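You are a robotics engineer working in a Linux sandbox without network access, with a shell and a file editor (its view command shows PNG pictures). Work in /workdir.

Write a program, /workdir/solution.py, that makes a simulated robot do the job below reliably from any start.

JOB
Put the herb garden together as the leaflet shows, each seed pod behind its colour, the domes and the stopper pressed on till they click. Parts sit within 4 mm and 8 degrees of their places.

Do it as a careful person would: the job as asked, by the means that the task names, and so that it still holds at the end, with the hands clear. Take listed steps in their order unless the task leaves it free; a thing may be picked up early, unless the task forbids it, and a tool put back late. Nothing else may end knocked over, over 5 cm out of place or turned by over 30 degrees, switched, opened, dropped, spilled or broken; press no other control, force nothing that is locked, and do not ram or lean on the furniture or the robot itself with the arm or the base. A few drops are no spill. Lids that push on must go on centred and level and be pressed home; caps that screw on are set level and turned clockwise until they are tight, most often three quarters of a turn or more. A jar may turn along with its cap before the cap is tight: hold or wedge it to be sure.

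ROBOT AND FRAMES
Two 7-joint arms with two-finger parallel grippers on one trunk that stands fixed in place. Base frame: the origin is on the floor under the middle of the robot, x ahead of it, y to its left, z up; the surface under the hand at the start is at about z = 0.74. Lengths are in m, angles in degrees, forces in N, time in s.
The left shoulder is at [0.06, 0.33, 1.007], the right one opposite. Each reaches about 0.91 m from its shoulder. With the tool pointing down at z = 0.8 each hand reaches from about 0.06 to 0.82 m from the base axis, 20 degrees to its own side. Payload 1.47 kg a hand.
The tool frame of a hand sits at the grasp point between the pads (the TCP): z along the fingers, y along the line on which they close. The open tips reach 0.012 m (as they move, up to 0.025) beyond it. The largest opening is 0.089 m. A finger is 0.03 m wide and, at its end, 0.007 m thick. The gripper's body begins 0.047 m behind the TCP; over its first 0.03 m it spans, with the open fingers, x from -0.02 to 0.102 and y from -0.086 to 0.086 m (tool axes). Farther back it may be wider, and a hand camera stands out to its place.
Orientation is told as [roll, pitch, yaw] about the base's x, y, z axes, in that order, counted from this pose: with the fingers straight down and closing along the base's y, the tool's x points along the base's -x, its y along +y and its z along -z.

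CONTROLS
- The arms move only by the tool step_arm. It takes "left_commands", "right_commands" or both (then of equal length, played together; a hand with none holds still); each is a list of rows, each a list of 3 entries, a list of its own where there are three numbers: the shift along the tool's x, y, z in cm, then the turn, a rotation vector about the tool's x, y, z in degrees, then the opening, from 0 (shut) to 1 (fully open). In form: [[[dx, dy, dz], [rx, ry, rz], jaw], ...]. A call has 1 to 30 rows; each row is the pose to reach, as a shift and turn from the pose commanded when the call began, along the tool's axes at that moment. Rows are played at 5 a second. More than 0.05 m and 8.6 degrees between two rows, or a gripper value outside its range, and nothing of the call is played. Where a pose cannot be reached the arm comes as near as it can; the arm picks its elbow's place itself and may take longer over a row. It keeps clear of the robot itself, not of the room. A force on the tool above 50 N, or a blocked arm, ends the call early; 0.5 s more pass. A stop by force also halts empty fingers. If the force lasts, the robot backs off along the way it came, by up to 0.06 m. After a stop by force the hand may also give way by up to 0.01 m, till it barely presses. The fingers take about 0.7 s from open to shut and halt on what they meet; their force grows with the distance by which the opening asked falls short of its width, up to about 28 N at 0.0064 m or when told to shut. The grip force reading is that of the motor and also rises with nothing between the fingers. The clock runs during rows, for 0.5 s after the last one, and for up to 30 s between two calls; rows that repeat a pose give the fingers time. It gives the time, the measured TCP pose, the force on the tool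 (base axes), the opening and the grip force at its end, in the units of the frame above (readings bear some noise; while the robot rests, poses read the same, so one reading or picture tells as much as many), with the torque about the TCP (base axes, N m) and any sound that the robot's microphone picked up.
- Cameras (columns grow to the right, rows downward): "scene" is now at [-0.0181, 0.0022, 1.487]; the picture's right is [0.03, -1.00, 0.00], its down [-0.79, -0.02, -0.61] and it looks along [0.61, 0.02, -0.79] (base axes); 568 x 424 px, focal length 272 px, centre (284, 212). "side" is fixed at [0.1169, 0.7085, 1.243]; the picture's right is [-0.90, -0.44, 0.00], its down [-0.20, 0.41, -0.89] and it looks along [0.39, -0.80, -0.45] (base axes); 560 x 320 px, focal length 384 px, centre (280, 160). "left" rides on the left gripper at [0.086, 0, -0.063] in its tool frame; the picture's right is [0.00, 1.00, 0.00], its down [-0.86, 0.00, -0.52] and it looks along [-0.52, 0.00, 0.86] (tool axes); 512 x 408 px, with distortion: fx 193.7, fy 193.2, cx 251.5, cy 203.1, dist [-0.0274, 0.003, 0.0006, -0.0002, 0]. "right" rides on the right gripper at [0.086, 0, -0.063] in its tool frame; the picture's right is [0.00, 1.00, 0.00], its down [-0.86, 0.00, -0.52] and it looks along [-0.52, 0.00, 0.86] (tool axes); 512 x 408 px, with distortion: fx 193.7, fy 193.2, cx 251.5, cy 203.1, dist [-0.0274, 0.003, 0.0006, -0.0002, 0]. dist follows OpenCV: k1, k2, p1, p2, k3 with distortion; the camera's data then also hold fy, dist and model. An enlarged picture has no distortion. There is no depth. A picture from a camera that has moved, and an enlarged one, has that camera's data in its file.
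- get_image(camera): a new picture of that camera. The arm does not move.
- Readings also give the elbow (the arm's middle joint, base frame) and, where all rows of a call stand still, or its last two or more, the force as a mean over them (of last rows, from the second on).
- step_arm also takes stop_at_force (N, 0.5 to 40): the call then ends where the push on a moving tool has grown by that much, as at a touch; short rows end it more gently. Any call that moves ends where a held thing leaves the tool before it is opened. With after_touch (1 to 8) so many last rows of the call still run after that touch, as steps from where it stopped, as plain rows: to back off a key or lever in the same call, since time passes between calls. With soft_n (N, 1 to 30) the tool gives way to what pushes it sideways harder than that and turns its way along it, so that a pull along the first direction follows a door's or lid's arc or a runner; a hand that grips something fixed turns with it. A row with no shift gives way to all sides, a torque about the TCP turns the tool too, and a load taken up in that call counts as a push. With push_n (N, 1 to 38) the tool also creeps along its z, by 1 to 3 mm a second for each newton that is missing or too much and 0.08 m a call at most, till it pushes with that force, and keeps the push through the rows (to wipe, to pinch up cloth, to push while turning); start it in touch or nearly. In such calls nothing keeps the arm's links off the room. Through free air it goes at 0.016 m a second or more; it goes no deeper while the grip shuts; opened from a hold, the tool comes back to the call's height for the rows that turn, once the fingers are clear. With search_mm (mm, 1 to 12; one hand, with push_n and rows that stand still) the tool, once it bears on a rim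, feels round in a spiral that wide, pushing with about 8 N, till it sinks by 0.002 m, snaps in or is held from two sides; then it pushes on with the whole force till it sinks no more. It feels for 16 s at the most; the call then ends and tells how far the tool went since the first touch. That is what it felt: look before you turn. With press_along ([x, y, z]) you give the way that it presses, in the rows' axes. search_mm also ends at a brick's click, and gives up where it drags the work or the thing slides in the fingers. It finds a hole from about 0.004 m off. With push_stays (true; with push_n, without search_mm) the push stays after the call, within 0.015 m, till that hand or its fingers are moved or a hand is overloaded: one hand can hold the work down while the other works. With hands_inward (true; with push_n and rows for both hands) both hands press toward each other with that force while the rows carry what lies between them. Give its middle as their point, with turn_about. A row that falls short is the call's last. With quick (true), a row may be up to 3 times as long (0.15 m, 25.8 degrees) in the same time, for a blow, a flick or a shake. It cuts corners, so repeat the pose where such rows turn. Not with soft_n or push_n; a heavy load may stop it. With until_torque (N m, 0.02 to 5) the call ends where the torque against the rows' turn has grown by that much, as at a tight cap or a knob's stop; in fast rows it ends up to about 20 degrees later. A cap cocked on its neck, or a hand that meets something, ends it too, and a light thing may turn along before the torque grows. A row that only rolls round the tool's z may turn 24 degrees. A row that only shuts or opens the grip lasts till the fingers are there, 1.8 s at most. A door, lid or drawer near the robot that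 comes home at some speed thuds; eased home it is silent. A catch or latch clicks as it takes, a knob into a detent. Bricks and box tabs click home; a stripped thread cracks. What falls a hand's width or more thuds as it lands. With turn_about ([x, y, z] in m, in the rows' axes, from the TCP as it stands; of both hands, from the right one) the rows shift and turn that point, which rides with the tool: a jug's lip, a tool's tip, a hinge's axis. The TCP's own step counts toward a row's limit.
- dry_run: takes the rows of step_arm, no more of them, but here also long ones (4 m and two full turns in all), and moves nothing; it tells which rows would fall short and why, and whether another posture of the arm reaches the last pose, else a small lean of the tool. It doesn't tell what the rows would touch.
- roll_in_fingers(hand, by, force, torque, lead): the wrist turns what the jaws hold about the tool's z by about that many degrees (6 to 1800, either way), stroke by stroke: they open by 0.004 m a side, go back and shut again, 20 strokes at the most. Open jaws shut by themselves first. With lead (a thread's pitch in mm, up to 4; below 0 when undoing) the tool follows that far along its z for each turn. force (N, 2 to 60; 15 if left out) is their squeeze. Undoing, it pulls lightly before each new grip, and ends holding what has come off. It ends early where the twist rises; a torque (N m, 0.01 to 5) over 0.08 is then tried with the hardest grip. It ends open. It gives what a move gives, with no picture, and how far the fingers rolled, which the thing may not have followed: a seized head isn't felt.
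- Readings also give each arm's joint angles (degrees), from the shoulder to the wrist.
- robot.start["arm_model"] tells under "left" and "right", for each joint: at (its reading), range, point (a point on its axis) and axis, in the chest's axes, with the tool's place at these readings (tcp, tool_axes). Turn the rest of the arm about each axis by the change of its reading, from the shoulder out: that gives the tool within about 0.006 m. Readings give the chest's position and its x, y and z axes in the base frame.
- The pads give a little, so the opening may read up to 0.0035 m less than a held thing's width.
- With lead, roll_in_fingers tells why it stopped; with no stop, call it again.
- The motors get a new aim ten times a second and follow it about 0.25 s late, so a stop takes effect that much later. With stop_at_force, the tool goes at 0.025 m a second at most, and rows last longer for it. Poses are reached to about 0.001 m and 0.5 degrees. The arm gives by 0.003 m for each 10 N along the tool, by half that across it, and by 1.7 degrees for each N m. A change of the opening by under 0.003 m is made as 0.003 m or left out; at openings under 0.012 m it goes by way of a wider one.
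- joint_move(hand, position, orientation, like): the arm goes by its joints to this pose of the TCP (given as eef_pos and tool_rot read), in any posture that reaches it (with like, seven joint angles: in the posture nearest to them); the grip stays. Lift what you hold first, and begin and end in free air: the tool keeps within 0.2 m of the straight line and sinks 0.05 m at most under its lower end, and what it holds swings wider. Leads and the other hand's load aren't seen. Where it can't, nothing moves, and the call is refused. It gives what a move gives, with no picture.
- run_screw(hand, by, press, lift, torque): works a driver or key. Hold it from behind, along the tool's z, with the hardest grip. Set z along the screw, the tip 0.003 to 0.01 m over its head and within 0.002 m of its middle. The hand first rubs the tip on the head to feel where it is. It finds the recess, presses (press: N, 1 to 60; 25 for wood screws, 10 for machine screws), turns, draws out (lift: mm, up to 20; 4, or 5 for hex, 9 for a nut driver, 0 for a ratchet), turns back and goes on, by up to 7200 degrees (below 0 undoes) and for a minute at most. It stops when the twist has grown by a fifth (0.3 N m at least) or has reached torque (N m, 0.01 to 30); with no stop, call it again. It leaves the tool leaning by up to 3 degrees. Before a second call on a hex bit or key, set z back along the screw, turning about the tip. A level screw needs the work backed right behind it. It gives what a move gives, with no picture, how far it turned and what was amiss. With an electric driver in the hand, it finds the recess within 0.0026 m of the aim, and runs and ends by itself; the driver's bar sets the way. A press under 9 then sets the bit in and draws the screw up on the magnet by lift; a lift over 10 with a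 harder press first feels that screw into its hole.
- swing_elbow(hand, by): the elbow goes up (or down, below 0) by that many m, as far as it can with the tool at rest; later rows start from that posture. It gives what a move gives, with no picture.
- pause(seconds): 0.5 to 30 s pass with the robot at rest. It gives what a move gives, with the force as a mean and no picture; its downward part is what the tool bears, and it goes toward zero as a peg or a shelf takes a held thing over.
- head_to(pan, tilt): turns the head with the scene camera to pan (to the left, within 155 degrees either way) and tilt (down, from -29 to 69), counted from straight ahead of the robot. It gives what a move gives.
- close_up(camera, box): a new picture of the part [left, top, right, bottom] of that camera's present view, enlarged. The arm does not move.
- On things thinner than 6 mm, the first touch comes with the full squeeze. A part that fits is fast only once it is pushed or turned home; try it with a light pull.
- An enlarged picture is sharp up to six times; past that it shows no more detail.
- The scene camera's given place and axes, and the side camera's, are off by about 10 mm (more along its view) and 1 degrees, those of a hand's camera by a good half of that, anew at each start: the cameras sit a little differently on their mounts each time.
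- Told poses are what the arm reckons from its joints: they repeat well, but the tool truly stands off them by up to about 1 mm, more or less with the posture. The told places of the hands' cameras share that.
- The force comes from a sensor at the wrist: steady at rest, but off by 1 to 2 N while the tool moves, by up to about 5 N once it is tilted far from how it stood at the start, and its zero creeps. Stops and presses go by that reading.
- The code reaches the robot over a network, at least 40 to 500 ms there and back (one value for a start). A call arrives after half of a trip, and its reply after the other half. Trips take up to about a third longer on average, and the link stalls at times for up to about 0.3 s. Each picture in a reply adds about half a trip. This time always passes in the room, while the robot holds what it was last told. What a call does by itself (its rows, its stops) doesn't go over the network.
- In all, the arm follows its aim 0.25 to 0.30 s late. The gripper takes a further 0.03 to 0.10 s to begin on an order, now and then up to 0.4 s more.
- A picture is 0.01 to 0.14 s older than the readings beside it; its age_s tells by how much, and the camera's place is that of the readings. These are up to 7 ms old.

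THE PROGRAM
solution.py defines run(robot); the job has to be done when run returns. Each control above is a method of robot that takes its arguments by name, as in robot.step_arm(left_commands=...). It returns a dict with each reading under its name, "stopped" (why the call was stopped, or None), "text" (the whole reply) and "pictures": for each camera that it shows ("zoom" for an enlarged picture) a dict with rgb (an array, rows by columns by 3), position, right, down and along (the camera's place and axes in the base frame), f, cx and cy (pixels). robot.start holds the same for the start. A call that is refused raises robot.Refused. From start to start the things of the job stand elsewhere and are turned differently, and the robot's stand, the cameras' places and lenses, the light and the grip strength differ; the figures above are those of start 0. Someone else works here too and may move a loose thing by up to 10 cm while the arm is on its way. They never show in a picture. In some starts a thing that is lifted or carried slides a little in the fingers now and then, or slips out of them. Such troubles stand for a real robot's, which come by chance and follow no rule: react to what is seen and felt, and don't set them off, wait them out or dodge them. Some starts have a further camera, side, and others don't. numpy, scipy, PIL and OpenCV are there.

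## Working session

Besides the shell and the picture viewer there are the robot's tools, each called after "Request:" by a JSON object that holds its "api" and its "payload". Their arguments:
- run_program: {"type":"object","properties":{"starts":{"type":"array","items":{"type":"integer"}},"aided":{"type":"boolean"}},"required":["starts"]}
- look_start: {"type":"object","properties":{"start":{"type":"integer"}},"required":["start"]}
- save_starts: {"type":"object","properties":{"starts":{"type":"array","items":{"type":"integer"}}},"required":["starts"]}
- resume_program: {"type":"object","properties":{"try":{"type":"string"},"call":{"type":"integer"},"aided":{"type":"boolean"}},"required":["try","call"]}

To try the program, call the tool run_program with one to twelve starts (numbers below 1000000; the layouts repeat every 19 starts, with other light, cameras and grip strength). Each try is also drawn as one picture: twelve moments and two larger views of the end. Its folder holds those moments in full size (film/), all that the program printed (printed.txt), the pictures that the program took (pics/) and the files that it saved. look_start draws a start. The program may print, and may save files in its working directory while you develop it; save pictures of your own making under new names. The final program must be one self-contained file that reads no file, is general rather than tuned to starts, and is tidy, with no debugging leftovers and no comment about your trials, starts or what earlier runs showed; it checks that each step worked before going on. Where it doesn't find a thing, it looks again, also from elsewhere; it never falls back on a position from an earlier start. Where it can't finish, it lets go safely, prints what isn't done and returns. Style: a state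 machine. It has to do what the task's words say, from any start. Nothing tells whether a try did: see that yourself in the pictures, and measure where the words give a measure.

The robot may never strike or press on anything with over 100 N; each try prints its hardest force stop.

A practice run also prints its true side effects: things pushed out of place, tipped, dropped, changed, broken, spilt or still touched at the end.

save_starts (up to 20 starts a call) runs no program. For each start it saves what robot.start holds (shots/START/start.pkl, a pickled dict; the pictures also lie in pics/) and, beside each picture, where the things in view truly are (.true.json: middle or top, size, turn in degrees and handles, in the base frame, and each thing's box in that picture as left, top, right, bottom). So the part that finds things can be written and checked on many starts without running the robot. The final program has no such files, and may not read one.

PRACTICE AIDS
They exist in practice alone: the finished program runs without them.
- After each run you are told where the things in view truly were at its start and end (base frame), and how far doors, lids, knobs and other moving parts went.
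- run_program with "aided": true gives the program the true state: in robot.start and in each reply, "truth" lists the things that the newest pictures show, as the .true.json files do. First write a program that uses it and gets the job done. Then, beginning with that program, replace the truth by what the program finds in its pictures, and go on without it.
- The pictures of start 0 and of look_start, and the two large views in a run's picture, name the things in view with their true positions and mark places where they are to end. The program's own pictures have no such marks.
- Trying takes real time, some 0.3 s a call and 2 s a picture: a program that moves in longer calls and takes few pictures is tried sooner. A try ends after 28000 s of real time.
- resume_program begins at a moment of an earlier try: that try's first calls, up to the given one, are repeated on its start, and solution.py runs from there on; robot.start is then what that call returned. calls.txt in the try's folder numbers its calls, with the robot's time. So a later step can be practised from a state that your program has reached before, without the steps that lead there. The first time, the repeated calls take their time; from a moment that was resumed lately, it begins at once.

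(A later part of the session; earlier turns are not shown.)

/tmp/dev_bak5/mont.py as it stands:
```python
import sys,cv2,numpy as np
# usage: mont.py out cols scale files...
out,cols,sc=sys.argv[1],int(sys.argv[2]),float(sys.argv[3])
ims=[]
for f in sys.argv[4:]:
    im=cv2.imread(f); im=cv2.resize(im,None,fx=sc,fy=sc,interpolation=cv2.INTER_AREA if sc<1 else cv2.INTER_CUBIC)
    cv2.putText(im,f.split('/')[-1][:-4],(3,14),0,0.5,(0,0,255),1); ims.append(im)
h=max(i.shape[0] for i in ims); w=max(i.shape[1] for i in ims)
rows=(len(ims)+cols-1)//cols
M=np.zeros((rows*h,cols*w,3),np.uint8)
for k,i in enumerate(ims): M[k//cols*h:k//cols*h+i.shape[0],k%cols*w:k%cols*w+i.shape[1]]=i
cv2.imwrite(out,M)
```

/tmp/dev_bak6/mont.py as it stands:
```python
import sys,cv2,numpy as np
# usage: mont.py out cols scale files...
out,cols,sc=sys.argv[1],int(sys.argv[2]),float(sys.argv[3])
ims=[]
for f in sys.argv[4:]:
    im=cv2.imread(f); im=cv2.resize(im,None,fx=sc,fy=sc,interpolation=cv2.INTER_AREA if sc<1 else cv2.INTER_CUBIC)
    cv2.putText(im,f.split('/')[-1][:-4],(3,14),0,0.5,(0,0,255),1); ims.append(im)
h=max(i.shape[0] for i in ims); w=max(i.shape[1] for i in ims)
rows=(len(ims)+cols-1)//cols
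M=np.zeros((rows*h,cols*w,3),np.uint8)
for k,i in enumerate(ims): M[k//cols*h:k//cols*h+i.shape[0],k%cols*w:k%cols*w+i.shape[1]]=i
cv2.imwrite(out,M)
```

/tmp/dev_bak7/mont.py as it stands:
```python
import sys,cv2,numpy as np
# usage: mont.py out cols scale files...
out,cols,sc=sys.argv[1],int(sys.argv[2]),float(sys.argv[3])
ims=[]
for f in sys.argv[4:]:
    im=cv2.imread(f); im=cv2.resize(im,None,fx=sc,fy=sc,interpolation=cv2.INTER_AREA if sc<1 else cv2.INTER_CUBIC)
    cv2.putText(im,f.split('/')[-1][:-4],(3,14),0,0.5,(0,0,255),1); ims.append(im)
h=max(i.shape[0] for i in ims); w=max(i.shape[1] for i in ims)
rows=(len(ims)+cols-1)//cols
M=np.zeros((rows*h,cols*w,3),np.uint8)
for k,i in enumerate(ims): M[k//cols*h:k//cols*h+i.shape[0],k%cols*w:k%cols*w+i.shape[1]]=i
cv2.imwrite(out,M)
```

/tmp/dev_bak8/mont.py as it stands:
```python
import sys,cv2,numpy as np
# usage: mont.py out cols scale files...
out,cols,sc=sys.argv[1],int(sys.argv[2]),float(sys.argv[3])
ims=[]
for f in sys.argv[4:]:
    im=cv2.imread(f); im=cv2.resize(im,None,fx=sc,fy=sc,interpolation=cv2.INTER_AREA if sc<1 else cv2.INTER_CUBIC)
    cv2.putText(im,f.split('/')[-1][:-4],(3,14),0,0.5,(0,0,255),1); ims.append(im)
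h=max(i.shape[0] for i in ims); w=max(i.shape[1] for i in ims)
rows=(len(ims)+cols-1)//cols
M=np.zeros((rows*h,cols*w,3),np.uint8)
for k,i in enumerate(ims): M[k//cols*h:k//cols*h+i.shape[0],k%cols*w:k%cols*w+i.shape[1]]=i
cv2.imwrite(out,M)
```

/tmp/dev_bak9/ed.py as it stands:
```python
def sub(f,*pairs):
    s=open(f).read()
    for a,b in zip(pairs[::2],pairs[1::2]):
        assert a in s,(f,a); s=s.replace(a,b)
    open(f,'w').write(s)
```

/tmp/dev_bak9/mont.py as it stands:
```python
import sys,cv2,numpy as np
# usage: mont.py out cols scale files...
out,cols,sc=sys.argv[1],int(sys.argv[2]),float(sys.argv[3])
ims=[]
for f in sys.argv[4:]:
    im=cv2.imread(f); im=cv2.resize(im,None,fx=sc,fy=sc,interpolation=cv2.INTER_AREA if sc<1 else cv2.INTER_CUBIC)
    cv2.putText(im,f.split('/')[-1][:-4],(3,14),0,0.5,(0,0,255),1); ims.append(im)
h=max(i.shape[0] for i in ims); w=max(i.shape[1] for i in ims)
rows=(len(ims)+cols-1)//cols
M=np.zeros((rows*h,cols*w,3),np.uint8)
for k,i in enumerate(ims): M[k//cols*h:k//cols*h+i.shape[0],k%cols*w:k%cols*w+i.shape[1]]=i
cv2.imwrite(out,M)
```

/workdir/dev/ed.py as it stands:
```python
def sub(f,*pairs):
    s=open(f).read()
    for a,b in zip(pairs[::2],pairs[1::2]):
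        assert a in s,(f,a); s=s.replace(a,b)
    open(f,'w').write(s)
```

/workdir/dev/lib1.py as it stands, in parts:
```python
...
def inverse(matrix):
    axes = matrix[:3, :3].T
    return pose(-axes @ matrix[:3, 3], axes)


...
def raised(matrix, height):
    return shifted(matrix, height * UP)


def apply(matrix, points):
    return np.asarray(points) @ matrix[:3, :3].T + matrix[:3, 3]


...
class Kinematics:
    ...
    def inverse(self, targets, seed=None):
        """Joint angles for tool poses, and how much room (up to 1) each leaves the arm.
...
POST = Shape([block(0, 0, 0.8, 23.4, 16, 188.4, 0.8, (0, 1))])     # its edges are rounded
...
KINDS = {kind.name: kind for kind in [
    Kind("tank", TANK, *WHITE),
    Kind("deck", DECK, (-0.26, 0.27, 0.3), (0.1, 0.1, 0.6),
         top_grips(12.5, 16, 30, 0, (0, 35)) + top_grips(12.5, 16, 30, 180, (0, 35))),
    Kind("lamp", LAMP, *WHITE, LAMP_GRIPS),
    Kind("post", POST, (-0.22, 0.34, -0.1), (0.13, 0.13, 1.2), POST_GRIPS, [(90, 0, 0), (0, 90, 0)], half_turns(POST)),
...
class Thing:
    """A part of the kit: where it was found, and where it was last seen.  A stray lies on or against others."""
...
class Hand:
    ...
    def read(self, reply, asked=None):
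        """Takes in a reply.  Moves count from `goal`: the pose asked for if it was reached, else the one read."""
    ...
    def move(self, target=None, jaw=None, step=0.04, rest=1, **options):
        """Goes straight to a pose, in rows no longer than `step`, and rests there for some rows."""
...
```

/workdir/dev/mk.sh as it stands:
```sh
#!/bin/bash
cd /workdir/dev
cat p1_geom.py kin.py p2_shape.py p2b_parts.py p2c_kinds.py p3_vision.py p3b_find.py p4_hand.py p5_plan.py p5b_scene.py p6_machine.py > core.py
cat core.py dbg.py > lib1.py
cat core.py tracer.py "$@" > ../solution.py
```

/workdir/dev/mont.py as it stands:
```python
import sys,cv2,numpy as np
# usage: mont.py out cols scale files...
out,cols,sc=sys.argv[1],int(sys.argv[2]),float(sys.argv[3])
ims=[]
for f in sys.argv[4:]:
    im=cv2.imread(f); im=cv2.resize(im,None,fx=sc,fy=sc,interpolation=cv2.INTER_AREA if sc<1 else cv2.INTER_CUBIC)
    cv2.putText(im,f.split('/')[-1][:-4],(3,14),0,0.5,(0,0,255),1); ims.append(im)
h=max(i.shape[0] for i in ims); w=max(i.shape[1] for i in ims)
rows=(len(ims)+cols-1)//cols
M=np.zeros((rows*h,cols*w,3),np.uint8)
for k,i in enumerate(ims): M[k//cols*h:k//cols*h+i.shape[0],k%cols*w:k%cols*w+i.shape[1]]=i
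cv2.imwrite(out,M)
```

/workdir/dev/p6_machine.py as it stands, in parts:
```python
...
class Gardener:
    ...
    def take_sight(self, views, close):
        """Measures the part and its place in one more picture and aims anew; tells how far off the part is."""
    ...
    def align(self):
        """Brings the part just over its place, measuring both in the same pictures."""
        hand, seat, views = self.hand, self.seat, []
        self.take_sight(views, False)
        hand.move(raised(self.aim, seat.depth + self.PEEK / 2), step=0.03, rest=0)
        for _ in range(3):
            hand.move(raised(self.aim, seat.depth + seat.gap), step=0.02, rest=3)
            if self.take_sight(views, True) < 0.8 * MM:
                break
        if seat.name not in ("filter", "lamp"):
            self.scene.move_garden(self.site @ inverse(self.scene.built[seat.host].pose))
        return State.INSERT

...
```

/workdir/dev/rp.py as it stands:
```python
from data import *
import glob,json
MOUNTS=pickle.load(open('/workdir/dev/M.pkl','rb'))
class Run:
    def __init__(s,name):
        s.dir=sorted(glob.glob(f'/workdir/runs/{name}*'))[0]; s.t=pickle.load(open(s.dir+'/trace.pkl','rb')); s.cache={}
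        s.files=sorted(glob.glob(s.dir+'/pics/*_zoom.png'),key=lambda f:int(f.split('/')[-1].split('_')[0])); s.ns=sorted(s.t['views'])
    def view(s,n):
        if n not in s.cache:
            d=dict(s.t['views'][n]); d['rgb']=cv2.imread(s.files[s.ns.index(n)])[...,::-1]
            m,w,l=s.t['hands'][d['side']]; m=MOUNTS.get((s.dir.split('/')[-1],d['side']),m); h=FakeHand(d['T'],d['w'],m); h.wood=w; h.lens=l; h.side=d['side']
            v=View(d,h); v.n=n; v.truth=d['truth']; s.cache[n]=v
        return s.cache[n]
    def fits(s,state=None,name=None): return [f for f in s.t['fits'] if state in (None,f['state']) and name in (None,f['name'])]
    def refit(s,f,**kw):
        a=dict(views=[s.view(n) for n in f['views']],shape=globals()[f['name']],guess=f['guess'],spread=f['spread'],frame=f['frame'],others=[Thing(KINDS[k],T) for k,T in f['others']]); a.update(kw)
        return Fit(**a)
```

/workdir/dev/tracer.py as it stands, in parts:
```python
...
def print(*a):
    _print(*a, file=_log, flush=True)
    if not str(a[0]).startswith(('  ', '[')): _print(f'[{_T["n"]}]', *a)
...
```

```bash
cd /workdir/dev; python - <<'E'
from ed import sub
sub('p6_machine.py','''        self.take_sight(views, False)
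        hand.move(raised(self.aim, seat.depth + self.PEEK / 2)''','''        self.take_sight([] if seat.name == "deck" else views, False)
        hand.move(raised(self.aim, seat.depth + self.PEEK / 2)''')
E
./mk.sh
cat > e33.py <<'E'
from rp import *
np.set_printoptions(precision=1,suppress=True,linewidth=220)
for name in sys.argv[1:]:
    R=Run(name); F=R.fits(); out=[]
    fs=[(i,f) for i,f in enumerate(F) if f['state']=='align' and f['name']=='TANK' and F[i-1]['name']=='POST']
    for i,f in fs:
        j=[k for k,(nm,T) in enumerate(f['others']) if nm=='post'][0]; v=R.view(f['n']); v.screens.append((POST,f['others'][j][1]))
        oth=[Thing(KINDS[k],T) for m,(k,T) in enumerate(f['others']) if m!=j]
        m=f['frame'][:3,3]; d=lambda P:1000*(apply(P@inverse(f['guess']),m)-m)[:2]
        g=R.refit(f,views=[v],others=oth); a=R.refit(f,others=oth)
        out.append('old%s %.2f alone%s new%s %.2f'%(d(f['pose']),f['q'],d(g.pose),d(a.pose),a.quality))
    ins=[l.split()[5] for l in open(R.dir+'/log.txt').read().split('== post')[1].split('==')[0].split('\n') if 'insert' in l and 'lower' in l]
    print(name[9:],' | '.join(out[1:]),ins)
E
python e33.py 039_start10{0,1,2,3,4,5,6,7} 037_start{55,59,60,62,63,64,66}
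```

```text
100 old[-1.6 -0.1] 0.79 alone[-1.6 -0.1] new[-1.6 -0.1] 0.80 | old[-1.6 -0.1] 0.80 alone[-1.6 -0.1] new[-1.6 -0.1] 0.80 | old[-1.5 -0.1] 0.80 alone[-1.4  0. ] new[-1.5 -0.1] 0.79 ['7.0']
101 old[-0.3 -0.1] 0.82 alone[-0.3 -0.2] new[-0.3 -0.2] 0.80 | old[-0.3 -0.3] 0.81 alone[-0.3 -0.4] new[-0.3 -0.3] 0.82 | old[-0.3 -0.3] 0.82 alone[-0.3 -0.4] new[-0.3 -0.3] 0.83 ['43.7', '6.7']
102 old[0.4 0.5] 0.55 alone[0.7 0.5] new[0.4 0.4] 0.56 ['6.2']
103 old[-0.4  0.1] 0.70 alone[-0.4  0.1] new[-0.4  0.1] 0.70 | old[-0.5  0.1] 0.67 alone[-0.6  0. ] new[-0.5  0. ] 0.68 | old[-0.5  0. ] 0.68 alone[-0.6 -0. ] new[-0.5  0. ] 0.68 ['6.6']
104 old[-2.1 -1.4] 0.71 alone[-2.1 -1.3] new[-2.1 -1.4] 0.76 ['12.0']
105 old[-0.   2.8] 0.72 alone[0.  2.8] new[0.2 1.5] 0.75 | old[-0.1  2.6] 0.77 alone[-0.1  2.5] new[-0.1  2.6] 0.69 ['7.9']
106 old[-1.1 -0.2] 0.54 alone[-1.3  0. ] new[-1.2 -0.1] 0.52 | old[-1.1 -0.1] 0.52 alone[-1.  0.] new[-1.2 -0. ] 0.51 | old[-1.2 -0.1] 0.48 alone[-1.2 -0.3] new[-1.1 -0.1] 0.48 ['7.7']
107 old[0.6 1.3] 0.81 alone[-0.   4.8] new[0.6 1.1] 0.77 ['14.5']
55 old[0.1 0.7] 0.81 alone[0.1 0.7] new[0.1 0.7] 0.79 | old[0.1 0.8] 0.82 alone[0.1 0.9] new[0.1 0.8] 0.80 ['6.9']
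59 old[-1.8 -0.4] 0.47 alone[-1.9 -0.3] new[-1.8 -0.4] 0.49 | old[-1.8 -0.3] 0.39 alone[-0.9  3.9] new[-1.8 -0.3] 0.40 ['7.0']
60 old[ 0.3 -0.4] 0.55 alone[0.5 3.3] new[ 0.4 -0.5] 0.52 ['6.4']
62 old[-1.6  1.2] 0.70 alone[-1.6  1.2] new[-1.6  1.1] 0.67 | old[-1.6  1.2] 0.71 alone[-1.6  1.3] new[-1.6  1.2] 0.71 | old[-1.6  1.2] 0.72 alone[-1.6  1.2] new[-1.6  1.2] 0.72 ['6.5']
63 old[ 0.1 -0.5] 0.80 alone[ 0.2 -0.6] new[ 0.1 -0.7] 0.80 | old[ 0.1 -0.5] 0.76 alone[-0.  -0.6] new[ 0.  -0.7] 0.78 | old[ 0.1 -0.5] 0.76 alone[ 0.2 -0.5] new[ 0.1 -0.6] 0.78 ['7.1']
64 old[ 0.  -0.4] 0.51 alone[0.3 3.9] new[ 0.1 -0.4] 0.51 ['43.2', '6.0']
66 old[-2.6 -3.6] 0.71 alone[-2.6 -3.4] new[-2.6 -3.6] 0.75 ['42.5', '6.0']
```

Request:
{"api": "run_program", "payload": {"starts": [108,109,110,111,112,113,114,115]}}

```text
start 108: the program ran to its end; ended at 712 s after 461 calls; force stops 0; side effects: none; picture: runs/040_start108/film.png
truly, at the start (base frame, m): herb garden tank middle [0.523, -0.053, 0.775], turned 35.0 degrees; filter cartridge middle [0.648, 0.331, 0.77], turned -89.0 degrees; grow deck middle [0.537, 0.197, 0.76], turned 1.0 degrees; net basket middle [0.421, 0.329, 0.766], turned -89.0 degrees; basil seed pod middle [0.401, -0.403, 0.772], turned -88.0 degrees; net basket middle [0.497, 0.329, 0.766], turned -89.0 degrees; chive seed pod middle [0.396, -0.278, 0.772], turned -88.0 degrees; net basket middle [0.573, 0.33, 0.766], turned -89.0 degrees; thyme seed pod middle [0.398, -0.34, 0.772], turned -88.0 degrees; lamp post middle [0.526, -0.48, 0.752], turned -88.0 degrees; grow lamp middle [0.552, -0.388, 0.761], turned -178.0 degrees; sprouting dome middle [0.64, -0.265, 0.761], turned -88.0 degrees; sprouting dome middle [0.563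, -0.268, 0.761], turned -88.0 degrees; sprouting dome middle [0.473, -0.272, 0.761], turned -88.0 degrees; filler stopper middle [0.472, -0.428, 0.755], turned -88.0 degrees; brown parts tray middle [0.537, 0.252, 0.747], turned -89.0 degrees
truly, at the end (base frame, m): herb garden tank middle [0.529, -0.049, 0.775], turned 35.0 degrees; filter cartridge middle [0.494, -0.064, 0.773], turned -143.0 degrees; grow deck middle [0.537, -0.06, 0.818], turned 35.0 degrees; net basket middle [0.603, -0.026, 0.804], turned -128.0 degrees; basil seed pod middle [0.481, -0.112, 0.814], turned -53.0 degrees; net basket middle [0.542, -0.069, 0.804], turned -130.0 degrees; chive seed pod middle [0.541, -0.069, 0.814], turned -84.0 degrees; net basket middle [0.481, -0.112, 0.804], turned -147.0 degrees; thyme seed pod middle [0.602, -0.026, 0.814], turned -52.0 degrees; lamp post middle [0.496, -0.001, 0.865], turned 35.0 degrees; grow lamp middle [0.522, -0.039, 0.948], turned 35.0 degrees; sprouting dome middle [0.603, -0.026, 0.834], turned -61.0 degrees; sprouting dome middle [0.542, -0.069, 0.834], turned -68.0 degrees; sprouting dome middle [0.481, -0.112, 0.834], turned -68.0 degrees; filler stopper middle [0.611, 0.029, 0.817], turned -83.0 degrees; brown parts tray middle [0.521, -0.368, 0.747], turned -88.0 degrees
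[436] lamp: the part sits askew
[459] The herb garden is put together.

start 109: the program ran to its end; ended at 715 s after 446 calls; force stops 0; side effects: none; picture: runs/040_start109/film.png
truly, at the start (base frame, m): herb garden tank middle [0.665, 0.029, 0.775], turned -162.0 degrees; filter cartridge middle [0.735, 0.431, 0.77], turned -87.0 degrees; grow deck middle [0.63, 0.292, 0.76], turned 3.0 degrees; net basket middle [0.508, 0.418, 0.766], turned -87.0 degrees; basil seed pod middle [0.491, -0.283, 0.772], turned -94.0 degrees; net basket middle [0.584, 0.423, 0.766], turned -87.0 degrees; chive seed pod middle [0.499, -0.158, 0.772], turned -94.0 degrees; net basket middle [0.66, 0.427, 0.766], turned -87.0 degrees; thyme seed pod middle [0.495, -0.22, 0.772], turned -94.0 degrees; lamp post middle [0.607, -0.373, 0.752], turned -94.0 degrees; grow lamp middle [0.643, -0.284, 0.761], turned 176.0 degrees; sprouting dome middle [0.743, -0.172, 0.761], turned -94.0 degrees; sprouting dome middle [0.666, -0.166, 0.761], turned -94.0 degrees; sprouting dome middle [0.576, -0.16, 0.761], turned -94.0 degrees; filler stopper middle [0.559, -0.315, 0.755], turned -94.0 degrees; brown parts tray middle [0.615, -0.261, 0.747], turned -94.0 degrees
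truly, at the end (base frame, m): herb garden tank middle [0.672, 0.029, 0.775], turned -162.0 degrees; filter cartridge middle [0.711, 0.032, 0.773], turned -157.0 degrees; grow deck middle [0.667, 0.041, 0.818], turned -162.0 degrees; net basket middle [0.665, 0.051, 0.804], turned -128.0 degrees; basil seed pod middle [0.735, 0.074, 0.814], turned -61.0 degrees; net basket middle [0.734, 0.074, 0.804], turned -116.0 degrees; chive seed pod middle [0.665, 0.051, 0.814], turned -78.0 degrees; net basket middle [0.593, 0.027, 0.804], turned -99.0 degrees; thyme seed pod middle [0.593, 0.026, 0.814], turned -76.0 degrees; lamp post middle [0.69, -0.027, 0.865], turned -162.0 degrees; grow lamp middle [0.676, 0.018, 0.948], turned -162.0 degrees; sprouting dome middle [0.665, 0.051, 0.834], turned -76.0 degrees; sprouting dome middle [0.593, 0.027, 0.834], turned -75.0 degrees; sprouting dome middle [0.734, 0.074, 0.834], turned -74.0 degrees; filler stopper middle [0.57, -0.023, 0.817], turned -76.0 degrees
[384] refused joint_move it found no way there; nothing moved
[405] lamp: there is no clear way for the right hand
[405] lamp: there is no clear way for the right hand
[443] The herb garden is put together.

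start 110: the program ran to its end; ended at 2130 s after 844 calls; force stops 0; side effects: none; picture: runs/040_start110/film.png
truly, at the start (base frame, m): herb garden tank middle [0.602, -0.02, 0.775], turned 17.0 degrees; filter cartridge middle [0.682, 0.427, 0.77], turned -86.0 degrees; grow deck middle [0.579, 0.287, 0.76], turned 4.0 degrees; net basket middle [0.456, 0.413, 0.766], turned -86.0 degrees; basil seed pod middle [0.47, -0.329, 0.772], turned -88.0 degrees; net basket middle [0.532, 0.418, 0.766], turned -86.0 degrees; chive seed pod middle [0.466, -0.204, 0.772], turned -88.0 degrees; net basket middle [0.608, 0.422, 0.766], turned -86.0 degrees; thyme seed pod middle [0.468, -0.266, 0.772], turned -88.0 degrees; lamp post middle [0.595, -0.407, 0.752], turned -88.0 degrees; grow lamp middle [0.622, -0.315, 0.761], turned -178.0 degrees; sprouting dome middle [0.728, -0.21, 0.761], turned 76.0 degrees; sprouting dome middle [0.614, -0.191, 0.761], turned -115.0 degrees; sprouting dome middle [0.528, -0.218, 0.761], turned 78.0 degrees; filler stopper middle [0.541, -0.355, 0.755], turned -88.0 degrees; brown parts tray middle [0.591, -0.295, 0.747], turned -88.0 degrees
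truly, at the end (base frame, m): herb garden tank middle [0.607, -0.027, 0.775], turned 17.0 degrees; filter cartridge middle [0.569, -0.031, 0.773], turned -161.0 degrees; grow deck middle [0.608, -0.039, 0.811], turned 17.0 degrees; net basket middle [0.456, 0.413, 0.766], turned -86.0 degrees; basil seed pod middle [0.47, -0.329, 0.772], turned -88.0 degrees; net basket middle [0.532, 0.418, 0.766], turned -86.0 degrees; chive seed pod middle [0.466, -0.204, 0.772], turned -88.0 degrees; net basket middle [0.608, 0.422, 0.766], turned -86.0 degrees; thyme seed pod middle [0.468, -0.266, 0.772], turned -88.0 degrees; lamp post middle [0.595, -0.407, 0.752], turned -88.0 degrees; grow lamp middle [0.622, -0.315, 0.761], turned -178.0 degrees; sprouting dome middle [0.728, -0.21, 0.761], turned 76.0 degrees; sprouting dome middle [0.614, -0.191, 0.761], turned -115.0 degrees; sprouting dome middle [0.528, -0.218, 0.761], turned 78.0 degrees; filler stopper middle [0.541, -0.355, 0.755], turned -88.0 degrees; brown parts tray middle [0.576, 0.342, 0.747], turned -86.0 degrees
[126] deck: the part sits askew
[157] deck: the part sits askew
[187] deck: the part sits askew
[187] deck: no hand can take the part to its place
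[242] deck: no hand can take the part to its place
[299] deck: no hand can take the part to its place
[356] deck: no hand can take the part to its place
[410] deck: no hand can take the part to its place
[464] deck: no hand can take the part to its place
[518] deck: no hand can take the part to its place
[572] deck: no hand can take the part to its place
[626] deck: no hand can take the part to its place
[692] deck: no hand can take the part to its place
[743] deck: no hand can take the part to its place
[791] deck: no hand can take the part to its place
[842] deck: no hand can take the part to its place
[842] Not done: deck, basil basket, chive basket, thyme basket, basil pod, chive pod, thyme pod, basil dome, chive dome, thyme dome, stopper, post, lamp

start 111: the program ran to its end; ended at 626 s after 419 calls; force stops 0; side effects: none; picture: runs/040_start111/film.png
truly, at the start (base frame, m): herb garden tank middle [0.531, 0.058, 0.775], turned -174.0 degrees; filter cartridge middle [0.635, 0.401, 0.77], turned -88.0 degrees; grow deck middle [0.529, 0.264, 0.76], turned 2.0 degrees; net basket middle [0.409, 0.393, 0.766], turned -88.0 degrees; basil seed pod middle [0.385, -0.299, 0.772], turned -92.0 degrees; net basket middle [0.485, 0.396, 0.766], turned -88.0 degrees; chive seed pod middle [0.389, -0.174, 0.772], turned -92.0 degrees; net basket middle [0.561, 0.398, 0.766], turned -88.0 degrees; thyme seed pod middle [0.387, -0.236, 0.772], turned -92.0 degrees; lamp post middle [0.504, -0.386, 0.752], turned -92.0 degrees; grow lamp middle [0.537, -0.295, 0.761], turned 178.0 degrees; sprouting dome middle [0.633, -0.18, 0.761], turned -92.0 degrees; sprouting dome middle [0.556, -0.177, 0.761], turned -92.0 degrees; sprouting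 dome middle [0.466, -0.174, 0.761], turned -92.0 degrees; filler stopper middle [0.454, -0.33, 0.755], turned -92.0 degrees; brown parts tray middle [0.507, -0.274, 0.747], turned -92.0 degrees
truly, at the end (base frame, m): herb garden tank middle [0.536, 0.057, 0.775], turned -174.0 degrees; filter cartridge middle [0.575, 0.052, 0.773], turned -128.0 degrees; grow deck middle [0.535, 0.07, 0.818], turned -174.0 degrees; net basket middle [0.459, 0.072, 0.804], turned -130.0 degrees; basil seed pod middle [0.607, 0.087, 0.814], turned -102.0 degrees; net basket middle [0.608, 0.087, 0.804], turned -175.0 degrees; chive seed pod middle [0.533, 0.079, 0.814], turned -71.0 degrees; net basket middle [0.533, 0.08, 0.804], turned -130.0 degrees; thyme seed pod middle [0.459, 0.071, 0.814], turned -56.0 degrees; lamp post middle [0.542, -0.001, 0.865], turned -174.0 degrees; grow lamp middle [0.537, 0.045, 0.948], turned -174.0 degrees; sprouting dome middle [0.533, 0.08, 0.834], turned -56.0 degrees; sprouting dome middle [0.459, 0.072, 0.834], turned -55.0 degrees; sprouting dome middle [0.608, 0.087, 0.834], turned -72.0 degrees; filler stopper middle [0.426, 0.029, 0.817], turned -117.0 degrees; brown parts tray middle [0.526, 0.319, 0.747], turned -88.0 degrees
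[377] refused joint_move it found no way there; nothing moved
[416] The herb garden is put together.

start 112: the program ran to its end; ended at 789 s after 429 calls; force stops 0; side effects: none; picture: runs/040_start112/film.png
truly, at the start (base frame, m): herb garden tank middle [0.528, 0.089, 0.775], turned 2.0 degrees; filter cartridge middle [0.643, 0.46, 0.77], turned -91.0 degrees; grow deck middle [0.529, 0.33, 0.76], turned -1.0 degrees; net basket middle [0.416, 0.465, 0.766], turned -91.0 degrees; basil seed pod middle [0.41, -0.255, 0.772], turned -90.0 degrees; net basket middle [0.492, 0.463, 0.766], turned -91.0 degrees; chive seed pod middle [0.41, -0.13, 0.772], turned -90.0 degrees; net basket middle [0.568, 0.462, 0.766], turned -91.0 degrees; thyme seed pod middle [0.41, -0.192, 0.772], turned -90.0 degrees; lamp post middle [0.532, -0.337, 0.752], turned -90.0 degrees; grow lamp middle [0.562, -0.246, 0.761], turned 180.0 degrees; sprouting dome middle [0.654, -0.127, 0.761], turned -90.0 degrees; sprouting dome middle [0.587, -0.114, 0.761], turned -148.0 degrees; sprouting dome middle [0.487, -0.127, 0.761], turned -90.0 degrees; filler stopper middle [0.48, -0.283, 0.755], turned -90.0 degrees; brown parts tray middle [0.53, 0.385, 0.747], turned -91.0 degrees
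truly, at the end (base frame, m): herb garden tank middle [0.535, 0.091, 0.775], turned 4.0 degrees; filter cartridge middle [0.498, 0.097, 0.773], turned -148.0 degrees; grow deck middle [0.536, 0.077, 0.818], turned 4.0 degrees; net basket middle [0.61, 0.071, 0.804], turned -132.0 degrees; basil seed pod middle [0.462, 0.062, 0.814], turned -57.0 degrees; net basket middle [0.536, 0.066, 0.804], turned -148.0 degrees; chive seed pod middle [0.535, 0.065, 0.814], turned -72.0 degrees; net basket middle [0.461, 0.063, 0.804], turned -163.0 degrees; thyme seed pod middle [0.61, 0.07, 0.814], turned -57.0 degrees; lamp post middle [0.532, 0.149, 0.865], turned -176.0 degrees; grow lamp middle [0.535, 0.103, 0.948], turned 4.0 degrees; sprouting dome middle [0.61, 0.071, 0.834], turned -102.0 degrees; sprouting dome middle [0.536, 0.066, 0.834], turned -70.0 degrees; sprouting dome middle [0.461, 0.063, 0.834], turned -72.0 degrees; filler stopper middle [0.645, 0.114, 0.817], turned -132.0 degrees; brown parts tray middle [0.53, 0.385, 0.747], turned -91.0 degrees
[427] The herb garden is put together.

start 113: the program ran to its end; ended at 754 s after 440 calls; force stops 0; side effects: none; picture: runs/040_start113/film.png
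truly, at the start (base frame, m): herb garden tank middle [0.52, 0.058, 0.775], turned -1.0 degrees; filter cartridge middle [0.649, 0.422, 0.77], turned -91.0 degrees; grow deck middle [0.535, 0.291, 0.76], turned -1.0 degrees; net basket middle [0.422, 0.425, 0.766], turned -91.0 degrees; basil seed pod middle [0.41, -0.255, 0.772], turned -90.0 degrees; net basket middle [0.498, 0.424, 0.766], turned -91.0 degrees; chive seed pod middle [0.41, -0.13, 0.772], turned -90.0 degrees; net basket middle [0.574, 0.423, 0.766], turned -91.0 degrees; thyme seed pod middle [0.41, -0.192, 0.772], turned -90.0 degrees; lamp post middle [0.532, -0.337, 0.752], turned -90.0 degrees; grow lamp middle [0.562, -0.246, 0.761], turned 180.0 degrees; sprouting dome middle [0.654, -0.127, 0.761], turned -90.0 degrees; sprouting dome middle [0.582, -0.114, 0.761], turned -45.0 degrees; sprouting dome middle [0.487, -0.127, 0.761], turned -90.0 degrees; filler stopper middle [0.48, -0.283, 0.755], turned -90.0 degrees; brown parts tray middle [0.532, -0.225, 0.747], turned -90.0 degrees
truly, at the end (base frame, m): herb garden tank middle [0.532, 0.061, 0.775], turned 0.0 degrees; filter cartridge middle [0.495, 0.069, 0.773], turned -147.0 degrees; grow deck middle [0.531, 0.047, 0.818], turned 0.0 degrees; net basket middle [0.607, 0.037, 0.804], turned -133.0 degrees; basil seed pod middle [0.456, 0.037, 0.814], turned -60.0 degrees; net basket middle [0.456, 0.037, 0.804], turned 179.0 degrees; chive seed pod middle [0.532, 0.037, 0.814], turned -74.0 degrees; net basket middle [0.532, 0.037, 0.804], turned -135.0 degrees; thyme seed pod middle [0.608, 0.037, 0.814], turned -61.0 degrees; lamp post middle [0.531, 0.12, 0.865], turned -180.0 degrees; grow lamp middle [0.532, 0.073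, 0.948], turned 0.0 degrees; sprouting dome middle [0.532, 0.037, 0.834], turned -46.0 degrees; sprouting dome middle [0.607, 0.037, 0.834], turned -30.0 degrees; sprouting dome middle [0.456, 0.037, 0.834], turned -76.0 degrees; filler stopper middle [0.643, 0.078, 0.817], turned -136.0 degrees; brown parts tray middle [0.536, 0.346, 0.747], turned -91.0 degrees
[438] The herb garden is put together.

start 114: the program ran to its end; ended at 740 s after 415 calls; force stops 0; side effects: none; picture: runs/040_start114/film.png
truly, at the start (base frame, m): herb garden tank middle [0.582, -0.07, 0.775], turned -90.0 degrees; filter cartridge middle [0.623, 0.33, 0.77], turned -87.0 degrees; grow deck middle [0.519, 0.191, 0.76], turned 3.0 degrees; net basket middle [0.396, 0.317, 0.766], turned -87.0 degrees; basil seed pod middle [0.388, -0.4, 0.772], turned -91.0 degrees; net basket middle [0.472, 0.321, 0.766], turned -87.0 degrees; chive seed pod middle [0.389, -0.275, 0.772], turned -91.0 degrees; net basket middle [0.548, 0.326, 0.766], turned -87.0 degrees; thyme seed pod middle [0.388, -0.337, 0.772], turned -91.0 degrees; lamp post middle [0.509, -0.484, 0.752], turned -91.0 degrees; grow lamp middle [0.54, -0.393, 0.761], turned 179.0 degrees; sprouting dome middle [0.633, -0.275, 0.761], turned -91.0 degrees; sprouting dome middle [0.556, -0.274, 0.761], turned -91.0 degrees; sprouting dome middle [0.466, -0.273, 0.761], turned -91.0 degrees; filler stopper middle [0.457, -0.429, 0.755], turned -91.0 degrees; brown parts tray middle [0.51, -0.372, 0.747], turned -91.0 degrees
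truly, at the end (base frame, m): herb garden tank middle [0.59, -0.07, 0.775], turned -90.0 degrees; filter cartridge middle [0.599, -0.032, 0.773], turned 109.0 degrees; grow deck middle [0.576, -0.07, 0.818], turned -90.0 degrees; net basket middle [0.566, -0.146, 0.804], turned -22.0 degrees; basil seed pod middle [0.565, 0.005, 0.814], turned -46.0 degrees; net basket middle [0.566, 0.004, 0.804], turned -119.0 degrees; chive seed pod middle [0.567, -0.071, 0.814], turned -76.0 degrees; net basket middle [0.566, -0.071, 0.804], turned -104.0 degrees; thyme seed pod middle [0.566, -0.145, 0.814], turned -72.0 degrees; lamp post middle [0.649, -0.069, 0.865], turned -90.0 degrees; grow lamp middle [0.602, -0.07, 0.948], turned -90.0 degrees; sprouting dome middle [0.566, -0.071, 0.834], turned -60.0 degrees; sprouting dome middle [0.566, -0.146, 0.834], turned -76.0 degrees; sprouting dome middle [0.566, 0.004, 0.834], turned -60.0 degrees; filler stopper middle [0.608, -0.182, 0.817], turned -60.0 degrees; brown parts tray middle [0.51, -0.372, 0.747], turned -91.0 degrees
[369] refused joint_move it found no way there; nothing moved
[412] The herb garden is put together.

start 115: the program ran to its end; ended at 765 s after 423 calls; force stops 0; side effects: none; picture: runs/040_start115/film.png
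truly, at the start (base frame, m): herb garden tank middle [0.504, 0.152, 0.775], turned 22.0 degrees; filter cartridge middle [0.649, 0.527, 0.77], turned -88.0 degrees; grow deck middle [0.541, 0.39, 0.76], turned 2.0 degrees; net basket middle [0.422, 0.519, 0.766], turned -88.0 degrees; basil seed pod middle [0.411, -0.224, 0.772], turned -85.0 degrees; net basket middle [0.498, 0.522, 0.766], turned -88.0 degrees; chive seed pod middle [0.4, -0.099, 0.772], turned -85.0 degrees; net basket middle [0.574, 0.524, 0.766], turned -88.0 degrees; thyme seed pod middle [0.406, -0.161, 0.772], turned -85.0 degrees; lamp post middle [0.54, -0.294, 0.752], turned -85.0 degrees; grow lamp middle [0.562, -0.201, 0.761], turned -175.0 degrees; sprouting dome middle [0.643, -0.074, 0.761], turned -85.0 degrees; sprouting dome middle [0.566, -0.081, 0.761], turned -85.0 degrees; sprouting dome middle [0.476, -0.089, 0.761], turned -85.0 degrees; filler stopper middle [0.483, -0.245, 0.755], turned -85.0 degrees; brown parts tray middle [0.53, -0.183, 0.747], turned -85.0 degrees
truly, at the end (base frame, m): herb garden tank middle [0.509, 0.153, 0.775], turned 22.0 degrees; filter cartridge middle [0.472, 0.147, 0.773], turned -156.0 degrees; grow deck middle [0.514, 0.14, 0.818], turned 22.0 degrees; net basket middle [0.448, 0.103, 0.804], turned -157.0 degrees; basil seed pod middle [0.447, 0.103, 0.814], turned -62.0 degrees; net basket middle [0.517, 0.131, 0.804], turned -144.0 degrees; chive seed pod middle [0.517, 0.131, 0.814], turned -63.0 degrees; net basket middle [0.587, 0.159, 0.804], turned -114.0 degrees; thyme seed pod middle [0.587, 0.159, 0.814], turned -48.0 degrees; lamp post middle [0.488, 0.208, 0.865], turned 22.0 degrees; grow lamp middle [0.506, 0.165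, 0.948], turned 22.0 degrees; sprouting dome middle [0.587, 0.159, 0.834], turned -63.0 degrees; sprouting dome middle [0.517, 0.131, 0.834], turned -64.0 degrees; sprouting dome middle [0.448, 0.103, 0.834], turned -63.0 degrees; filler stopper middle [0.606, 0.211, 0.817], turned 43.0 degrees; brown parts tray middle [0.539, 0.445, 0.747], turned -88.0 degrees
[421] The herb garden is put together.
```

```bash
cd /workdir/runs; awk '/== filter/{p=1} p' 040_start110/log.txt | grep -v 'survey  \|stock\|approach' | head -78 | cut -c1-150
```

```text
  == filter left at [686.59 429.63 770.02] heading 0 lean 0
    66 grasp    lower False -> -0.1 F[ 0.2 -0.2  0. ]
    67 grasp    FILTER  q0.73 n213 d[1.78 0.2  0.34 0.   0.   0.  ]
    67 grasp    FILTER  q0.73 n213 d[1.75 0.24 0.36 0.08 0.05 0.  ]
    67 grasp    FILTER  q0.74 n213 d[1.78 0.2  0.34 0.   0.   0.  ]
    70 grasp    lift True dF[ 0.   0.3 -0.4]
    call 70 width 32.0
    call 74 place heading -74 lean -0 [ 35.  35.   0.  88.  -0.  57. -38.]
    75 align    FILTER  q0.69 n193 d[-0.17 -0.89  0.74 -0.04 -0.11  0.01]
    75 align    FILTER  q0.69 n193 d[-0.19 -0.89  0.72 -0.06 -0.18  0.01]
    75 align    TANK    q0.41 n189 d[-0.94 -2.99  0.28  0.    0.    1.  ]
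    78 align    FILTER  q0.70 n226 d[ 0.03 -0.15 -0.37 -0.05 -0.07 -0.01]
    78 align    FILTER  q0.70 n227 d[-0.13 -0.13 -0.61 -0.08 -0.17 -0.01]
    78 align    TANK    q0.48 n411 d[-1.59  0.71 -0.61  0.    0.   -0.98]
    80 align    FILTER  q0.69 n225 d[-0.31  0.04  0.   -0.01  0.01 -0.  ]
    80 align    FILTER  q0.69 n224 d[-0.3   0.04  0.01 -0.02  0.02 -0.01]
    80 align    TANK    q0.51 n666 d[-1.52  1.07 -1.07  0.    0.   -0.85]
    82 insert   lower True -> 10.1 F[-0.1 -0.1 -0.2]
    84 insert   press 18 idle[ 0.2 -0.1 -0.5] moved[ 0.   0.7 -7.8] F[ 0.7 -0.9  0.9]
    87 check    FILTER  q0.61 n242 d[ 0.71 -0.62 -3.67  1.17  0.08  0.  ]
    87 check    FILTER  q0.69 n233 d[ 0.73 -0.57 -5.04  0.65 -0.05  0.  ]
[87 188s cpu55] press
    90 press    lower True -> 5.5 F[-0.1  0.   0.8]
    92 press    press 30 idle[ 0.2 -0.3 -0.2] moved[ 0.  -0.2 -0.1] F[ 1.  -1.2  1.9]
    95 check    FILTER  q0.53 n234 d[ 3.17 -1.63 -1.62  2.54 -0.17  0.  ]
    95 check    FILTER  q0.71 n226 d[ 3.6  -2.98 -5.36 -0.23 -0.85  0.  ]
[95 202s cpu55] choose
  == deck left at [584.5  290.07 755.36] heading 4 lean 0
    100 grasp    lower True -> 1.9 F[ 0.3 -0.1  0.2]
    101 grasp    DECK    q0.77 n300 d[ 1.5   0.46 -0.14  0.    0.   -0.01]
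    101 grasp    DECK    q0.77 n301 d[ 1.47  0.42 -0.15  0.11 -0.08 -0.02]
    101 grasp    DECK    q0.28 n294 d[-0.77 -0.05  0.88  0.    0.   -1.33]
    104 grasp    lift True dF[-0.2  0.  -2. ]
    call 104 width 12.8
    call 107 place heading 16 lean -0 [36. 39.  0. 75. -0. 66. 52.]
    108 align    DECK    q0.71 n273 d[ 0.54 -1.62  0.2  -0.09  0.05 -0.27]
    108 align    DECK    q0.71 n269 d[ 0.57 -1.54  0.1  -0.21  0.06 -0.29]
    108 align    DECK    q0.71 n272 d[ 0.53 -1.58  0.02 -0.25  0.04 -0.26]
    108 align    TANK    q0.66 n94 d[-1.08 -7.21 -0.31  0.    0.   -0.01]
    111 align    DECK    q0.72 n266 d[-0.06  0.1  -0.13 -0.   -0.03 -0.09]
    111 align    DECK    q0.72 n265 d[-0.09  0.08 -0.15  0.01 -0.07 -0.07]
    111 align    DECK    q0.72 n266 d[-0.09  0.09 -0.15  0.01 -0.06 -0.09]
    111 align    TANK    q0.39 n56 d[-0.45 -2.06 -0.04  0.    0.    0.27]
    113 align    DECK    q0.71 n265 d[ 0.06  0.23 -0.3   0.02  0.03  0.06]
    113 align    DECK    q0.72 n265 d[ 0.07  0.2  -0.25  0.06  0.05  0.06]
    113 align    DECK    q0.72 n266 d[ 0.08  0.21 -0.21  0.09  0.06  0.05]
    113 align    TANK    q0.59 n91 d[ 0.56 -6.67 -0.33  0.    0.    0.26]
    115 align    DECK    q0.72 n264 d[ 0.08 -0.1   0.15 -0.02  0.01  0.02]
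    115 align    DECK    q0.72 n265 d[ 0.11 -0.14  0.22  0.04  0.04  0.02]
    115 align    DECK    q0.73 n266 d[ 0.06 -0.2   0.28  0.12  0.03  0.04]
    115 align    TANK    q0.59 n142 d[ 0.6  -6.73 -0.44  0.    0.    0.28]
    117 insert   lower True -> 11.4 F[ 0.3  0.  -1.1]
    119 insert   press 5 idle[-0.1  0.  -1.6] moved[-0.4  0.  -4.3] F[-0.1  0.4 -0.2]
    120 insert   lower True -> 6.7 F[ 0.  -0.1 -1.4]
    122 insert   press 5 idle[-0.1  0.  -1.6] moved[-0.1 -0.2 -1.4] F[ 0.5 -0.1 -1.2]
    123 insert   lower True -> 5.0 F[ 0.  -0.2 -0.3]
    126 check    DECK    q0.82 n305 d[ 3.14  1.69 -1.78  1.72 -2.39  0.17]
    126 check    DECK    q0.82 n304 d[ 3.17  1.63 -2.04  1.65 -2.47  0.18]
deck: the part sits askew
[126 257s cpu58] recover
[126 257s cpu58] choose
  == deck left at [612.26 -38.38 815.06] heading 17 lean 3
    131 grasp    lower True -> 1.5 F[0.1 0.1 0.5]
    132 grasp    DECK    q0.73 n281 d[ 1.22  0.23 -0.66  0.   -0.   -0.01]
    132 grasp    DECK    q0.75 n281 d[ 1.26  0.2  -0.89  0.3   0.06  0.03]
    132 grasp    DECK    q0.28 n282 d[-0.97  0.37 -0.39  0.    0.    1.69]
    135 grasp    lift True dF[ 0.  -0.2 -2.1]
    call 135 width 12.8
    call 138 place heading 17 lean 0 [36. 40.  0. 73. -0. 67. 53.]
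    139 align    DECK    q0.70 n268 d[-0.47 -1.75  0.19 -0.06 -0.1  -0.28]
    139 align    DECK    q0.70 n269 d[-0.5  -1.64 -0.06 -0.28 -0.21 -0.28]
    139 align    DECK    q0.70 n269 d[-0.55 -1.67 -0.15 -0.32 -0.23 -0.25]
    139 align    TANK    q0.70 n93 d[-0.69 -3.39 -0.27  0.    0.   -0.26]
    142 align    DECK    q0.72 n264 d[ 0.35  0.31 -0.07 -0.03 -0.06  0.06]
    142 align    DECK    q0.72 n263 d[ 0.27  0.32 -0.21 -0.12 -0.15  0.1 ]
    142 align    DECK    q0.72 n263 d[ 0.27  0.41 -0.38 -0.29 -0.16  0.1 ]
    142 align    TANK    q0.60 n51 d[ 1.34 -2.58 -0.28  0.    0.    0.06]
    144 align    DECK    q0.72 n264 d[-0.16  0.06  0.07 -0.01 -0.04  0.  ]
```

```bash
cd /workdir/runs/040_start110; grep 'mount\|stock' log.txt | head -7 | cut -c1-420; grep 'insert\|check\|align    TANK' log.txt | sed -n '22,60p' | cut -c1-130; python ../../dev/mont.py /tmp/m.png 3 0.95 f108_align.jpg f115_align.jpg f126_check.jpg f144_align.jpg f157_check.jpg f187_check.jpg
```

```text
    mount [ 2.74 10.11 -7.37] [ 0.45 -0.25  0.1 ] gap 4.70
    mount [ 7.16 15.31 -8.92] [ 1.17 -0.28 -0.57] gap 1.05
    mount [ 7.39 14.69 -8.52] [ 1.16 -0.33 -0.59] gap 0.65
    mount [ 4.96  5.68 18.94] [-0.21 -0.22  0.06] gap 4.62
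    mount [ 4.88  6.18 19.16] [-0.16 -0.2   0.08] gap 0.47
    mount [ 4.9   6.16 19.14] [-0.17 -0.2   0.07] gap 0.44
    stock tank[602 -17 775]t0 deck[584 290 755]t0 lamp[ 622 -314  761]t0 post[ 594 -407  752]t90 filter[687 430 770]t0 basket[536 419 765]t0 basket[611 424 765]t0 basket[460 412 766]t0 basil[ 470 -328  771]t0 chive[ 467 -203  772]t0 thyme[ 468 -265  772]t0 stopper[ 541 -354  755]t0 dome[ 614 -190  761]t0 dome[ 729 -208  760]t0 dome[ 527 -217  760]t0 ['basil', 'chive', 'thyme']
    142 align    TANK    q0.60 n51 d[ 1.34 -2.58 -0.28  0.    0.    0.06]
    144 align    TANK    q0.63 n101 d[ 1.47 -2.76 -0.25  0.    0.    0.07]
    146 insert   lower True -> 9.9 F[ 0.1 -0.2  0.1]
    148 insert   press 5 idle[-0.1 -0.2 -1.6] moved[-0.1  0.7 -1.3] F[ 0.  -0.2 -0.8]
    149 insert   lower True -> 7.6 F[-0.4 -0.2 -0.1]
    151 insert   press 5 idle[-0.1 -0.2 -1.6] moved[-0.4 -0.4 -2.2] F[ 0.5 -0.5 -1.3]
    152 insert   lower True -> 5.3 F[ 0.1 -0.2 -0.7]
    154 insert   press 5 idle[-0.1 -0.2 -1.6] moved[ 0.1 -0.2  2.3] F[-0.2  0.  -1.1]
    157 check    DECK    q0.84 n296 d[ 1.7   1.32 -1.83  1.69 -2.5   0.02]
    157 check    DECK    q0.84 n289 d[ 1.71  1.29 -1.96  1.7  -2.62  0.04]
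    172 align    TANK    q0.71 n96 d[ 1.84 -0.39  0.09  0.    0.    0.07]
    175 align    TANK    q0.57 n54 d[ 2.82  2.03 -0.    0.    0.   -0.28]
    177 align    TANK    q0.57 n109 d[ 2.97  2.11 -0.14  0.    0.   -0.29]
    179 insert   lower True -> 10.3 F[ 0.1 -0.4 -0.8]
    181 insert   press 5 idle[ 0.1 -0.3 -1.7] moved[ 0.2  0.4 -1.1] F[ 0.4 -0.2 -0.7]
    182 insert   lower True -> 8.9 F[ 0.1 -0.1 -0.2]
    184 insert   press 5 idle[ 0.1 -0.3 -1.7] moved[-0.4  0.4 -0.1] F[ 0.2 -0.2 -0.8]
    187 check    DECK    q0.31 n305 d[ 1.91 -0.73 -0.11 -0.24  2.1   0.8 ]
    187 check    DECK    q0.51 n268 d[ -2.5   -0.12  -6.41 -16.13   8.89   3.88]
```

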